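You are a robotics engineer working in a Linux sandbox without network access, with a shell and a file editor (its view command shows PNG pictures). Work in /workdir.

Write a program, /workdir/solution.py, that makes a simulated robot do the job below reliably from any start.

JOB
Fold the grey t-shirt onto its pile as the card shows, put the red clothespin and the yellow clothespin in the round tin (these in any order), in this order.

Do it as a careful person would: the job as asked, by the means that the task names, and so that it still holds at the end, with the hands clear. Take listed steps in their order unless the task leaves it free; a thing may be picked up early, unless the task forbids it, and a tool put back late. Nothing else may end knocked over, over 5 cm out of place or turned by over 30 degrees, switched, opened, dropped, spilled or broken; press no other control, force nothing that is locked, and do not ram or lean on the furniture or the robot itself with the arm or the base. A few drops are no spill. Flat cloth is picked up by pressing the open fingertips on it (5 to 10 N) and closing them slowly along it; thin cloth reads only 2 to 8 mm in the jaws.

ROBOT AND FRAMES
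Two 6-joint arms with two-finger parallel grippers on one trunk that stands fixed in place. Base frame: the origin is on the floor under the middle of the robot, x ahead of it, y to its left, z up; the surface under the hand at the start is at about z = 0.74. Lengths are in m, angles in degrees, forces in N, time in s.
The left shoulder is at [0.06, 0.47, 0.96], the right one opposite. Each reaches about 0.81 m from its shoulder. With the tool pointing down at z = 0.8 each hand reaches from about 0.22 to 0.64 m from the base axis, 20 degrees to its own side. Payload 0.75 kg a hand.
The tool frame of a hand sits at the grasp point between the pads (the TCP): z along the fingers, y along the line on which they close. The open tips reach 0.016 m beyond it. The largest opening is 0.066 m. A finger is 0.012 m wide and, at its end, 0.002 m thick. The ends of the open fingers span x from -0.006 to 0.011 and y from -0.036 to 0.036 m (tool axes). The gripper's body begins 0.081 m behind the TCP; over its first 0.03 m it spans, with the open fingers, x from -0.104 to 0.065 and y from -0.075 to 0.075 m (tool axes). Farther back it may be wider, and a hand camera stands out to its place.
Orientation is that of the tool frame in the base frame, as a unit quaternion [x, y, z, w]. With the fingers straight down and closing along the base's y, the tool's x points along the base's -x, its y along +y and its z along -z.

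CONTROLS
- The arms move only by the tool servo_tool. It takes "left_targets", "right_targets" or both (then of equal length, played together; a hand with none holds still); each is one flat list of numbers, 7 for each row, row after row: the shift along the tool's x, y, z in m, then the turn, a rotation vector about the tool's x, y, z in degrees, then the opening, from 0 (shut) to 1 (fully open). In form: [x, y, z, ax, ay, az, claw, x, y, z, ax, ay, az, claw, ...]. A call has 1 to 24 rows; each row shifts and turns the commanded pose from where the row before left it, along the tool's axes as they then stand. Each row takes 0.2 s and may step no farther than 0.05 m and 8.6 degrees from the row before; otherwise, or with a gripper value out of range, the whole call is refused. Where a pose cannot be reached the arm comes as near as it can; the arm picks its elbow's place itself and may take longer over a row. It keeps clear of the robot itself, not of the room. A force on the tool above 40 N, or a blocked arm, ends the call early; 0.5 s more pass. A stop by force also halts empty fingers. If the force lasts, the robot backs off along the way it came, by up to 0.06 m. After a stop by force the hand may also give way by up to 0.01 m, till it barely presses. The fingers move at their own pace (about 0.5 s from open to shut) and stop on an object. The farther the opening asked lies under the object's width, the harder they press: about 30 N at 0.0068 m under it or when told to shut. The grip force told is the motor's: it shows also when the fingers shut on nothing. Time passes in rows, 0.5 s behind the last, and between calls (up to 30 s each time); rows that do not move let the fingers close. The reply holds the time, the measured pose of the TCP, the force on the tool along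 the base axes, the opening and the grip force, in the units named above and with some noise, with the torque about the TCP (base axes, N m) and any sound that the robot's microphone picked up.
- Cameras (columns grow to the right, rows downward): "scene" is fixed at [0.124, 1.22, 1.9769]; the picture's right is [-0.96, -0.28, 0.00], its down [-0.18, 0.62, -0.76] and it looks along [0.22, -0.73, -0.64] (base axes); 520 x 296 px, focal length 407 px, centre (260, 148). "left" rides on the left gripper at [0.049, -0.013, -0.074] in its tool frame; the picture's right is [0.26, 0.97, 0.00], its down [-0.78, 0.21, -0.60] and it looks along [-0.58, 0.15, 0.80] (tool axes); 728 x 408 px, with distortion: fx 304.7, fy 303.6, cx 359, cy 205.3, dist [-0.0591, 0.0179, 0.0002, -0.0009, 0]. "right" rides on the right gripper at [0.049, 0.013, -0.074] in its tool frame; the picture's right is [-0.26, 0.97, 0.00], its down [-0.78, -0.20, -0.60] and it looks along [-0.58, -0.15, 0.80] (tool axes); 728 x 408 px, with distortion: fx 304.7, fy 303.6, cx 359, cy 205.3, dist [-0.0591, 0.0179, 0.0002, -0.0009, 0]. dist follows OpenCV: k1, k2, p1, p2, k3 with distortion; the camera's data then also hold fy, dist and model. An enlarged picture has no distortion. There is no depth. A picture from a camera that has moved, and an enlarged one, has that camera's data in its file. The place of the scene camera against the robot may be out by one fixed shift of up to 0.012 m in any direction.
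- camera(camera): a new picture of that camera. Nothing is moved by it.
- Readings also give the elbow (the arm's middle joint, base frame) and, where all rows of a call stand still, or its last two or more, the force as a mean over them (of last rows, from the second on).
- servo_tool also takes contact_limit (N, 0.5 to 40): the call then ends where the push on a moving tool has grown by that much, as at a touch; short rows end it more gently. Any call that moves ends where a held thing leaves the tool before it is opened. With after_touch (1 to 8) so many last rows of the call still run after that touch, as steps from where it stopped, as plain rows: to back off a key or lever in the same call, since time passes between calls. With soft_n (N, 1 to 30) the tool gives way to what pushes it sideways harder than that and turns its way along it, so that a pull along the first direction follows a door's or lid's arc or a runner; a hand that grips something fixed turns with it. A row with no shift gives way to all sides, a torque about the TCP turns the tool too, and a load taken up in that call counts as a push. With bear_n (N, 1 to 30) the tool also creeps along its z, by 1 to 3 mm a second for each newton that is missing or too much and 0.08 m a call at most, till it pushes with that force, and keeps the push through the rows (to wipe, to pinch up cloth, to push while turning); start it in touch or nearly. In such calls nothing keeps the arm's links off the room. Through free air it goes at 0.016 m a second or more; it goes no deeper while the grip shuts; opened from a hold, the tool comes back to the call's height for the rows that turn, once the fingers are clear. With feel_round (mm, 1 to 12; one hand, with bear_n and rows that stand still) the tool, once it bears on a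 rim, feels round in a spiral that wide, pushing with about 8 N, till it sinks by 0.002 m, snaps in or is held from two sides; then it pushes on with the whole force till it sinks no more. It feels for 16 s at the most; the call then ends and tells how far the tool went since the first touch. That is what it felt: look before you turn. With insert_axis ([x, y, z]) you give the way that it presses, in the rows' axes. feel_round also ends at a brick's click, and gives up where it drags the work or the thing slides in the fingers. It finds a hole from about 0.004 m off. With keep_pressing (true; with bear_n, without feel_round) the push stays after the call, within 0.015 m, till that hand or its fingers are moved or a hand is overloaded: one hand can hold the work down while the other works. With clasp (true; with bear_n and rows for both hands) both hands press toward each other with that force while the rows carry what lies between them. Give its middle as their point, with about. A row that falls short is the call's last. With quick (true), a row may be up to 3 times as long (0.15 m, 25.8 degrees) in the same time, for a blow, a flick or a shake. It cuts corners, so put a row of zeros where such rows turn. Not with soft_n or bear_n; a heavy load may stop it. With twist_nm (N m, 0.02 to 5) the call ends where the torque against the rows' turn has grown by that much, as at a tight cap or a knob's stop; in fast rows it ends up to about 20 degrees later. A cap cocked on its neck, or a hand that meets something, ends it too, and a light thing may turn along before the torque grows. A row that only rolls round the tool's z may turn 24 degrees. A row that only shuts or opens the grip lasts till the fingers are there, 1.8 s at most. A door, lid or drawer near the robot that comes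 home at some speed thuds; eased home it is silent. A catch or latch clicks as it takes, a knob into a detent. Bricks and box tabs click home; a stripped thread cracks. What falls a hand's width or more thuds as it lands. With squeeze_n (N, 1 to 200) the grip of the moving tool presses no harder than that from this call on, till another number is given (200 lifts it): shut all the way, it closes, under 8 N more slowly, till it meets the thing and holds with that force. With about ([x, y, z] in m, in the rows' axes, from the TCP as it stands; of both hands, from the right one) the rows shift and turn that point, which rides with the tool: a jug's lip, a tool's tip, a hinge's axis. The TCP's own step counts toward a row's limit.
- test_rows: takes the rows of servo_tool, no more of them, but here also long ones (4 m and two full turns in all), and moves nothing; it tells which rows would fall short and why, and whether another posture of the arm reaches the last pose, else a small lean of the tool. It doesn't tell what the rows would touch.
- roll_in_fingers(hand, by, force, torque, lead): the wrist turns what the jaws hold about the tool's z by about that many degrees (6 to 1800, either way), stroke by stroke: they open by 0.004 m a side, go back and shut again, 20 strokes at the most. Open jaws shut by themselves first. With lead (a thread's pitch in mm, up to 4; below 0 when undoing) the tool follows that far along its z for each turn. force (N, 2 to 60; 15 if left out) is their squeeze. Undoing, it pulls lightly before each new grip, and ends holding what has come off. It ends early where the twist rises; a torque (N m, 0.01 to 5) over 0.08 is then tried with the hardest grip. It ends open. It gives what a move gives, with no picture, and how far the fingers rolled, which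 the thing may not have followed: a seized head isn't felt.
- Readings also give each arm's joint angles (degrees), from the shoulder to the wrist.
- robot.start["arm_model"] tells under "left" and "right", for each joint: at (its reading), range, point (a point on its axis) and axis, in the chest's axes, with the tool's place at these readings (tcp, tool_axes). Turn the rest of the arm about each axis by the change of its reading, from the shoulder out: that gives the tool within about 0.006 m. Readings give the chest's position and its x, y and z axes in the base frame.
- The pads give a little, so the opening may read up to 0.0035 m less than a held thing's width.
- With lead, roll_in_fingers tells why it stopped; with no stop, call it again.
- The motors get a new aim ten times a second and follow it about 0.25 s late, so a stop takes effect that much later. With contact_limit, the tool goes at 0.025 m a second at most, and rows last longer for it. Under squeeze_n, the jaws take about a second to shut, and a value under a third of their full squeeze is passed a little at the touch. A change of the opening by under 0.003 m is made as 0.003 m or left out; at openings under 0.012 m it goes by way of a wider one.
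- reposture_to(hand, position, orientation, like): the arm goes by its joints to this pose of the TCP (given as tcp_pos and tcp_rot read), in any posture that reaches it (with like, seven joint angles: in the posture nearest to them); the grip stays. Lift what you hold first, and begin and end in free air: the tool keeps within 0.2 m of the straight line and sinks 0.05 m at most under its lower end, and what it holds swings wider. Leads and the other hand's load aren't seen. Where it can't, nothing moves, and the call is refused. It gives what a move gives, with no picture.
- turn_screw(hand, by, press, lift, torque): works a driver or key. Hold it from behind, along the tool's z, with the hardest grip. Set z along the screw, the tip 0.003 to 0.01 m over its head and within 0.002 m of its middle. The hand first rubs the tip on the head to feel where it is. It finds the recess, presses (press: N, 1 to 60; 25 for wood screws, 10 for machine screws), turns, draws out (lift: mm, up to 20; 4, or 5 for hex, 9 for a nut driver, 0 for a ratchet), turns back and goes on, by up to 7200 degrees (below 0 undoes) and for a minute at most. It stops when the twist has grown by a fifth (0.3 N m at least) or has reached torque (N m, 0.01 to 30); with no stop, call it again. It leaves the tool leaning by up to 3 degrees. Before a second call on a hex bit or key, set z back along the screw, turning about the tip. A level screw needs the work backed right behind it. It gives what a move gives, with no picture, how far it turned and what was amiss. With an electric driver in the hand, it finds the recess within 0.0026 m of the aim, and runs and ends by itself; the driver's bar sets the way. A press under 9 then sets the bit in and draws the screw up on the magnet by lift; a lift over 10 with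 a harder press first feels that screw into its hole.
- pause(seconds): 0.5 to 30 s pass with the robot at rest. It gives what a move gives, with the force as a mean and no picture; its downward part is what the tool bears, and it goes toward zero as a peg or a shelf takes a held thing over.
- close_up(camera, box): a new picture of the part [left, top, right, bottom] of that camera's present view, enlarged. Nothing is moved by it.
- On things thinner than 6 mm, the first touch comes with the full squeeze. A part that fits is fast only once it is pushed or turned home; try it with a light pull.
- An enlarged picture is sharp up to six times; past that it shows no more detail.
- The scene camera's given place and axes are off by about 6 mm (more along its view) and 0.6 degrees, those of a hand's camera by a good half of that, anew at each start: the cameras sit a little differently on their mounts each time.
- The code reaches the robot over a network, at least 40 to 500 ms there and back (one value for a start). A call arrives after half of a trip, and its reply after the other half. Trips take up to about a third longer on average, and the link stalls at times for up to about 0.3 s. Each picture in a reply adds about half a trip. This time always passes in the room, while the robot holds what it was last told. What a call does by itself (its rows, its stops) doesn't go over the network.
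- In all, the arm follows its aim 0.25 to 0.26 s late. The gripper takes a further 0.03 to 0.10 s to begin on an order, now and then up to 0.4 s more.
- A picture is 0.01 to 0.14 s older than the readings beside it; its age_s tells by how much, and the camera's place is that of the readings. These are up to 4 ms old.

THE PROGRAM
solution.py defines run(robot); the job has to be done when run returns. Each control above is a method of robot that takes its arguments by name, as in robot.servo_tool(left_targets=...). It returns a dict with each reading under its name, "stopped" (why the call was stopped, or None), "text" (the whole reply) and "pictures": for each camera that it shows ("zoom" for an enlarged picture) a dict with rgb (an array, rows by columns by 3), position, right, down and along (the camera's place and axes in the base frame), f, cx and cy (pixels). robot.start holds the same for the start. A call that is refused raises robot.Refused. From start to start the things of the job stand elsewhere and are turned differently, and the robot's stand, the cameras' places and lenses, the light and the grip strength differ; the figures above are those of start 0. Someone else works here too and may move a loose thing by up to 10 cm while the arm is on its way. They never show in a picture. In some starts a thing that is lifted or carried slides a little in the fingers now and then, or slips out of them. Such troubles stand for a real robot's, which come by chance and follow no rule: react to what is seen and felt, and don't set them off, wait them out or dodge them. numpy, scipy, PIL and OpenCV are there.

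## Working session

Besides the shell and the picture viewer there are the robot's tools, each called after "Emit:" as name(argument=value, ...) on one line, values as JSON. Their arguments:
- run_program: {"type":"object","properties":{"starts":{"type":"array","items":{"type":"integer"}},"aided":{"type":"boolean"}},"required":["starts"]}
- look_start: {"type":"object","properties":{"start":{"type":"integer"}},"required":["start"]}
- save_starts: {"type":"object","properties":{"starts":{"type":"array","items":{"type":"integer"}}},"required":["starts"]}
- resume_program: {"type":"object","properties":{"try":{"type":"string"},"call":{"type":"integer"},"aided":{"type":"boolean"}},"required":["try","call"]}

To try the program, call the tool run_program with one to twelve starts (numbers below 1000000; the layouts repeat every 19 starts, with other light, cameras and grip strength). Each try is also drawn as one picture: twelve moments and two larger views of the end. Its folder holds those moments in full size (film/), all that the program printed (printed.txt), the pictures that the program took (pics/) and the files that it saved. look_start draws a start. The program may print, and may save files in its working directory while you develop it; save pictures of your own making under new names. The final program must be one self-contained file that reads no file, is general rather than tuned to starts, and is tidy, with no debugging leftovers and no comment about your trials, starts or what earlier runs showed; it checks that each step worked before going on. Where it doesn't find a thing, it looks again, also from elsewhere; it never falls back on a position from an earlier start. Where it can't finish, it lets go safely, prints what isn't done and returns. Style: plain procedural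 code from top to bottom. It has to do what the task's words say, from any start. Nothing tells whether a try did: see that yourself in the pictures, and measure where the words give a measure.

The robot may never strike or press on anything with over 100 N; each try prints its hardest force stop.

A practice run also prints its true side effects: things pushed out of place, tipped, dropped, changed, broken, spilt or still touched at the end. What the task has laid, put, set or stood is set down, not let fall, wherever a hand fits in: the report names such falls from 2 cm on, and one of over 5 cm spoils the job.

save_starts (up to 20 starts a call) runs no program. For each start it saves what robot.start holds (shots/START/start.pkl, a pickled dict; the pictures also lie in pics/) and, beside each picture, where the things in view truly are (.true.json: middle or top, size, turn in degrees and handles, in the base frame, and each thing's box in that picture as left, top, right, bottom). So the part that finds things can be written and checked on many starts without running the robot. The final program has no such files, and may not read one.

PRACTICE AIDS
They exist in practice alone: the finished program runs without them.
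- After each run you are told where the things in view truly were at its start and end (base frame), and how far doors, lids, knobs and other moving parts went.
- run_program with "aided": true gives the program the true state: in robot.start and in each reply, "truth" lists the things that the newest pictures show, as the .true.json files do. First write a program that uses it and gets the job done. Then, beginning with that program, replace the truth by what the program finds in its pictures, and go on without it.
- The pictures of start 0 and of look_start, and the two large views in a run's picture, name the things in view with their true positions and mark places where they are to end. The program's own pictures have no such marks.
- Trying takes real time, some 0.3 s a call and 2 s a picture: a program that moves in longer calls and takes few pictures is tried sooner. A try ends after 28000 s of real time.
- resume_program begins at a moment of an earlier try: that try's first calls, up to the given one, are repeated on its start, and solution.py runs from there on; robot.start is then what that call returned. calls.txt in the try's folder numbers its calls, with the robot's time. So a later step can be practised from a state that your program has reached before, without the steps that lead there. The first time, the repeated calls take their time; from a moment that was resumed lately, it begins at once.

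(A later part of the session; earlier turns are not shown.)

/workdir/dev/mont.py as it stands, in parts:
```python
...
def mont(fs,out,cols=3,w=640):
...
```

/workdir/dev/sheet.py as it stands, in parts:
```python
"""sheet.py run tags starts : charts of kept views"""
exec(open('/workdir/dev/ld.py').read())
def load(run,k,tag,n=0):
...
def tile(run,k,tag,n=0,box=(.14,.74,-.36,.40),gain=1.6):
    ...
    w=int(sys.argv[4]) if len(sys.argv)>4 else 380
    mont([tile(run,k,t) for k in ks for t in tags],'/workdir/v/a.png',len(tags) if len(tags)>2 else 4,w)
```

```bash
cd /workdir; cat > dev/seq.py <<'E'
"""seq.py run starts [w] [first] [count]: all 'see' charts of runs, one row a start"""
import sys; sys.path.insert(0,'/workdir/dev')
from sheet import *
run,ks=sys.argv[1],sys.argv[2].split(','); w=int(sys.argv[3]) if len(sys.argv)>3 else 240
a=int(sys.argv[4]) if len(sys.argv)>4 else 1; n=int(sys.argv[5]) if len(sys.argv)>5 else 8
ims=[]
for k in ks:
    fs=sorted(glob.glob(f'/workdir/runs/{run}_start{k}/*_see.pkl'))
    for i in range(a,a+n):
        im=tile(run,k,'see',i,box=(.17,.75,-.34,.38))
        if i<len(fs): cv2.putText(im,'#'+os.path.basename(fs[i])[:3],(3,40),0,0.7,(0,0,255),2)
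        ims.append(im)
mont(ims,'/workdir/v/a.png',int(sys.argv[6]) if len(sys.argv)>6 else n,w)
E
python3 dev/seq.py 009 0,1,2,4,5,8 215 1 9; grep -v " see {" runs/009_start0/notes.txt | cut -c1-250 | tail -n +9 | head -70
```

```text
#63 t=93 real=145 > fold_shirt
#66 t=97 real=151 fit 102 [ 0.1598 -0.245 ] gap 0.0459 edge 0.73 print 0.0006
#66 t=97 real=151 > open_out
#66 t=97 real=151 > take_both_ends
#68 t=105 real=203 pinch (0.6, 6.0, 0.0) real 52 [('left', array([0.5535, 0.0887]), 11, 'lean', 15, 'op', 0.0038, 30.0, 'tips', array([0.5492, 0.0874, 0.7621]))]
#75 t=130 real=445 pinch (0.6, 6.0, 0.0) real 179 [('right', array([0.3554, 0.0743]), -176, 'lean', 11, 'op', 0.0058, 3.7, 'tips', array([0.3516, 0.0722, 0.7597]))]
#83 t=146 real=785 pinch (0.6, 6.0, 0.0) real 158 [('left', array([ 0.3661, -0.0616]), 11, 'lean', 8, 'op', 0.0023, 30.2, 'tips', array([ 0.3662, -0.0617,  0.7669]))]
#83 t=146 real=785 < take_both_ends True
#89 t=161 real=1030 fit -49 [0.1931 0.1656] gap 0.0044 edge 0.71 print 0.0
#89 t=161 real=1030 fit 53 [ 0.2096 -0.2397] gap 0.0201 edge 0.71 print 0.0
#89 t=161 real=1030 fit 168 [ 0.569  -0.0678] gap 0.0107 edge 0.71 print 0.0
#91 t=174 real=1214 pinch (0.6, 6.0, 0.0) real 184 [('left', array([0.5739, 0.093 ]), 63, 'lean', 14, 'op', 0.0032, 30.6, 'tips', array([0.5702, 0.0926, 0.7649]))]
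#98 t=188 real=1506 fit -41 [0.1544 0.2469] gap 0.0146 edge 0.65 print 0.0
#98 t=188 real=1506 fit 33 [ 0.1271 -0.0493] gap 0.0163 edge 0.65 print 0.0
#98 t=188 real=1506 fit 172 [0.5558 0.064 ] gap 0.0024 edge 0.65 print 0.0
#100 t=202 real=1695 pinch (0.6, 6.0, 0.0) real 189 [('right', array([ 0.5175, -0.0839]), -175, 'lean', 6, 'op', 0.0052, 3.6, 'tips', array([ 0.5134, -0.0842,  0.7646]))]
#106 t=214 real=2035 fit -65 [0.1428 0.2565] gap 0.028 edge 0.47 print 0.0
#106 t=214 real=2035 fit 65 [ 0.1668 -0.2205] gap 0.0173 edge 0.47 print 0.0
#106 t=214 real=2035 fit -160 [0.4641 0.0987] gap 0.0317 edge 0.47 print 0.0
#106 t=214 real=2035 < open_out None
#111 t=222 real=2072 fit 70 [ 0.1813 -0.2281] gap 0.0195 edge 0.47 print 0.0
#111 t=222 real=2072 > open_out
#111 t=222 real=2072 > take_both_ends
#113 t=230 real=2096 STOP servo_tool stopped in row 5 (left hand): the force on the tool passed its limit at 66 N (the readings are from after the stop); the commanded pose is now the measured one t: 229.8 left_tcp_pos: [0.2565, 0.271, 0.758] left_tc
#114 t=231 real=2121 pinch (0.6, 6.0, 0.0) real 49 [('left', array([0.2601, 0.2703]), 30, 'lean', 2, 'op', 0.0032, 30.0, 'tips', array([0.2573, 0.2749, 0.7639]))]
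#120 t=255 real=2362 pinch (0.6, 6.0, 0.0) real 159 [('right', array([0.3014, 0.1326]), 168, 'lean', 18, 'op', 0.0032, 29.8, 'tips', array([0.3034, 0.1317, 0.7706]))]
#128 t=277 real=2625 pinch (0.6, 6.0, 0.0) real 152 [('left', array([ 0.4507, -0.0595]), 33, 'lean', 20, 'op', 0.0032, 29.8, 'tips', array([ 0.4502, -0.0579,  0.7612]))]
#128 t=277 real=2625 < take_both_ends True
#134 t=291 real=2810 fit -65 [0.1508 0.2725] gap 0.0209 edge 0.4 print 0.0033
#134 t=291 real=2810 fit 65 [ 0.1548 -0.1845] gap 0.0169 edge 0.4 print 0.0033
#134 t=291 real=2810 fit 160 [ 0.4401 -0.0347] gap 0.0307 edge 0.4 print 0.0033
#134 t=291 real=2810 < open_out None
#138 t=298 real=2835 fit 72 [ 0.1769 -0.2067] gap 0.0141 edge 0.4 print 0.0031
#138 t=298 real=2835 > open_out
#138 t=298 real=2835 > take_both_ends
#141 t=306 real=2859 STOP servo_tool stopped in row 5 (left hand): the force on the tool passed its limit at 54 N (the readings are from after the stop); the commanded pose is now the measured one t: 306.1 left_tcp_pos: [0.264, 0.2904, 0.7562] left_t
#142 t=308 real=2874 pinch (0.6, 6.0, 0.0) real 39 [('left', array([0.2723, 0.2864]), 11, 'lean', 0, 'op', 0.0017, 30.3, 'tips', array([0.2699, 0.2903, 0.764 ]))]
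#150 t=332 real=3108 pinch (0.6, 6.0, 0.0) real 158 [('right', array([0.2843, 0.1172]), -172, 'lean', 15, 'op', 0.007, 10.2, 'tips', array([0.2839, 0.1163, 0.7675]))]
#155 t=340 real=3219 < take_both_ends False
#155 t=340 real=3219 < open_out None
#160 t=351 real=3316 fit 70 [ 0.1933 -0.2721] gap 0.0197 edge 0.51 print 0.0002
#160 t=351 real=3316 > open_out
#160 t=351 real=3316 > take_both_ends
#162 t=366 real=3468 pinch (0.6, 6.0, 0.0) real 152 [('right', array([0.4149, 0.1072]), 151, 'lean', 26, 'op', 0.0029, 30.4, 'tips', array([0.4111, 0.1045, 0.7568]))]
#170 t=388 real=3774 pinch (0.6, 6.0, 0.0) real 173 [('left', array([ 0.3663, -0.03  ]), 1, 'lean', 2, 'op', 0.0029, 29.8, 'tips', array([ 0.3671, -0.0248,  0.7596]))]
#170 t=388 real=3774 < take_both_ends True
#176 t=402 real=3925 fit -65 [0.1948 0.2885] gap 0.0167 edge 0.56 print 0.0041
#176 t=402 real=3925 fit 65 [ 0.1868 -0.1525] gap 0.0118 edge 0.56 print 0.0041
#176 t=402 real=3925 fit 160 [0.4921 0.0213] gap 0.0213 edge 0.56 print 0.0041
#178 t=414 real=4061 pinch (0.6, 6.0, 0.0) real 136 [('left', array([0.4378, 0.1991]), 133, 'lean', 2, 'op', 0.0032, 30.1, 'tips', array([0.4325, 0.2027, 0.7578]))]
#182 t=424 real=4201 < open_out None
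#182 t=424 real=4201 Traceback (most recent call last):
  File "solution.py", line 1375, in run
    variant(startno()); _run(robot)
                        ~~~~^^^^^^^
  File "solution.py", line 1261, in run
    if not fold_shirt():
           ~~~~~~~~~~^^
  File "solution.py", line 1336, in g
    r = f(*a, **k)
  File "solution.py", line 1224, in fold_shirt
    shirt = see_shirt(*HANDS)
  File "solution.py", line 598, in see_shirt
    move({**{h: posture(h, OVERVIEW) for h in hands}, **({aside: posture(aside, ASIDE)} if aside else {})}, {"rows": 1})
    ~~~~^^^^^^^^^^^^^^^^^^^^^^^^^^^^^^^^^^^^^^^^^^^^^^^^^^^^^^^^^^^^^^^^^^^^^^^^^^^^^^^^^^^^^^^^^^^^^^^^^^^^^^^^^^^^^^^^
  File "solution.py", line 1350, in move
    ok = _move(*way, **k)
  File "solution.py", line 239, in move
    reply = call("servo_tool", **targets, **options)
  File "solution.py", line 1310, in call
```

View /workdir/v/a.png

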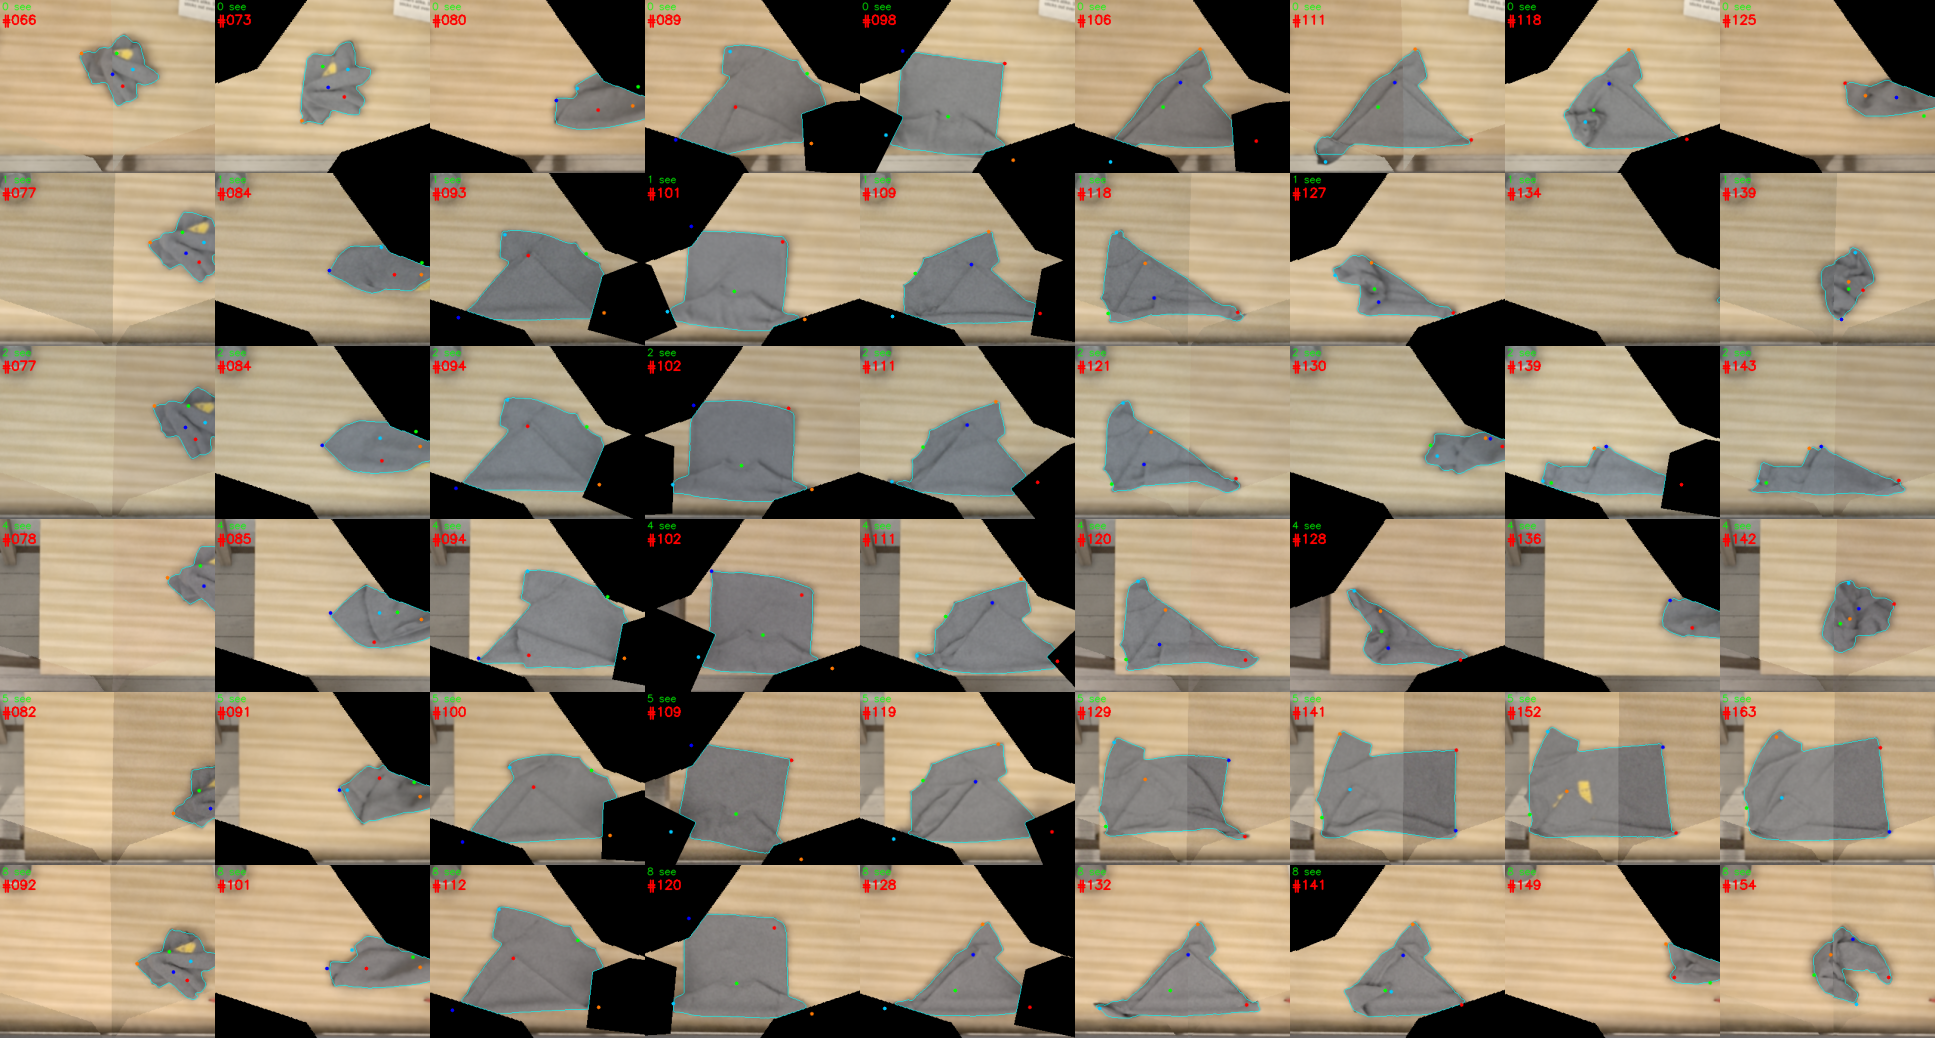

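```bash
cd /workdir; ls; wc -l src/*.py dev/*.py; ls runs
```

```text
__pycache__
dev
pics
runs
shots
solution.py
src
start0
v
   354 src/a_core.py
   292 src/b_see.py
   231 src/c_things.py
   123 src/d_cloth.py
   241 src/e_shirt.py
    23 src/f_run.py
   176 dev/base.py
    18 dev/big.py
    29 dev/cal1.py
    36 dev/cal2.py
    46 dev/cal3.py
    63 dev/cal4.py
    22 dev/cal5.py
    31 dev/cal6.py
    26 dev/dbg.py
     8 dev/exp1.py
    83 dev/exp2.py
    36 dev/exp3.py
    44 dev/fake.py
    21 dev/fake2.py
     7 dev/fk2.py
    18 dev/fk3.py
    29 dev/fr.py
    17 dev/ld.py
    15 dev/mont.py
    32 dev/ov.py
    25 dev/ov2.py
    34 dev/ov3.py
    18 dev/ov4.py
    16 dev/pinerr.py
    13 dev/seq.py
    21 dev/sheet.py
     6 dev/sv.py
    18 dev/t_fit.py
    11 dev/t_map.py
    20 dev/t_park.py
     8 dev/t_tin.py
    11 dev/tl.py
     2 dev/var1.py
    23 dev/vis.py
    76 dev/wrap.py
  2323 total
002_start3
003_start0
003_start15
003_start18
004_start0
004_start1
004_start11
004_start12
004_start13
004_start15
004_start16
004_start18
004_start4
004_start6
004_start8
004_start9
005_start0
005_start1
005_start10
005_start11
005_start2
005_start3
005_start4
005_start5
005_start6
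005_start7
005_start8
005_start9
006_start12
006_start13
006_start14
006_start15
006_start16
006_start17
006_start18
007_start0
007_start1
007_start10
007_start11
007_start2
007_start3
007_start4
007_start5
007_start6
007_start7
008_start2
009_start0
009_start1
009_start10
009_start11
009_start14
009_start15
009_start17
009_start18
009_start2
009_start4
009_start5
009_start8
```

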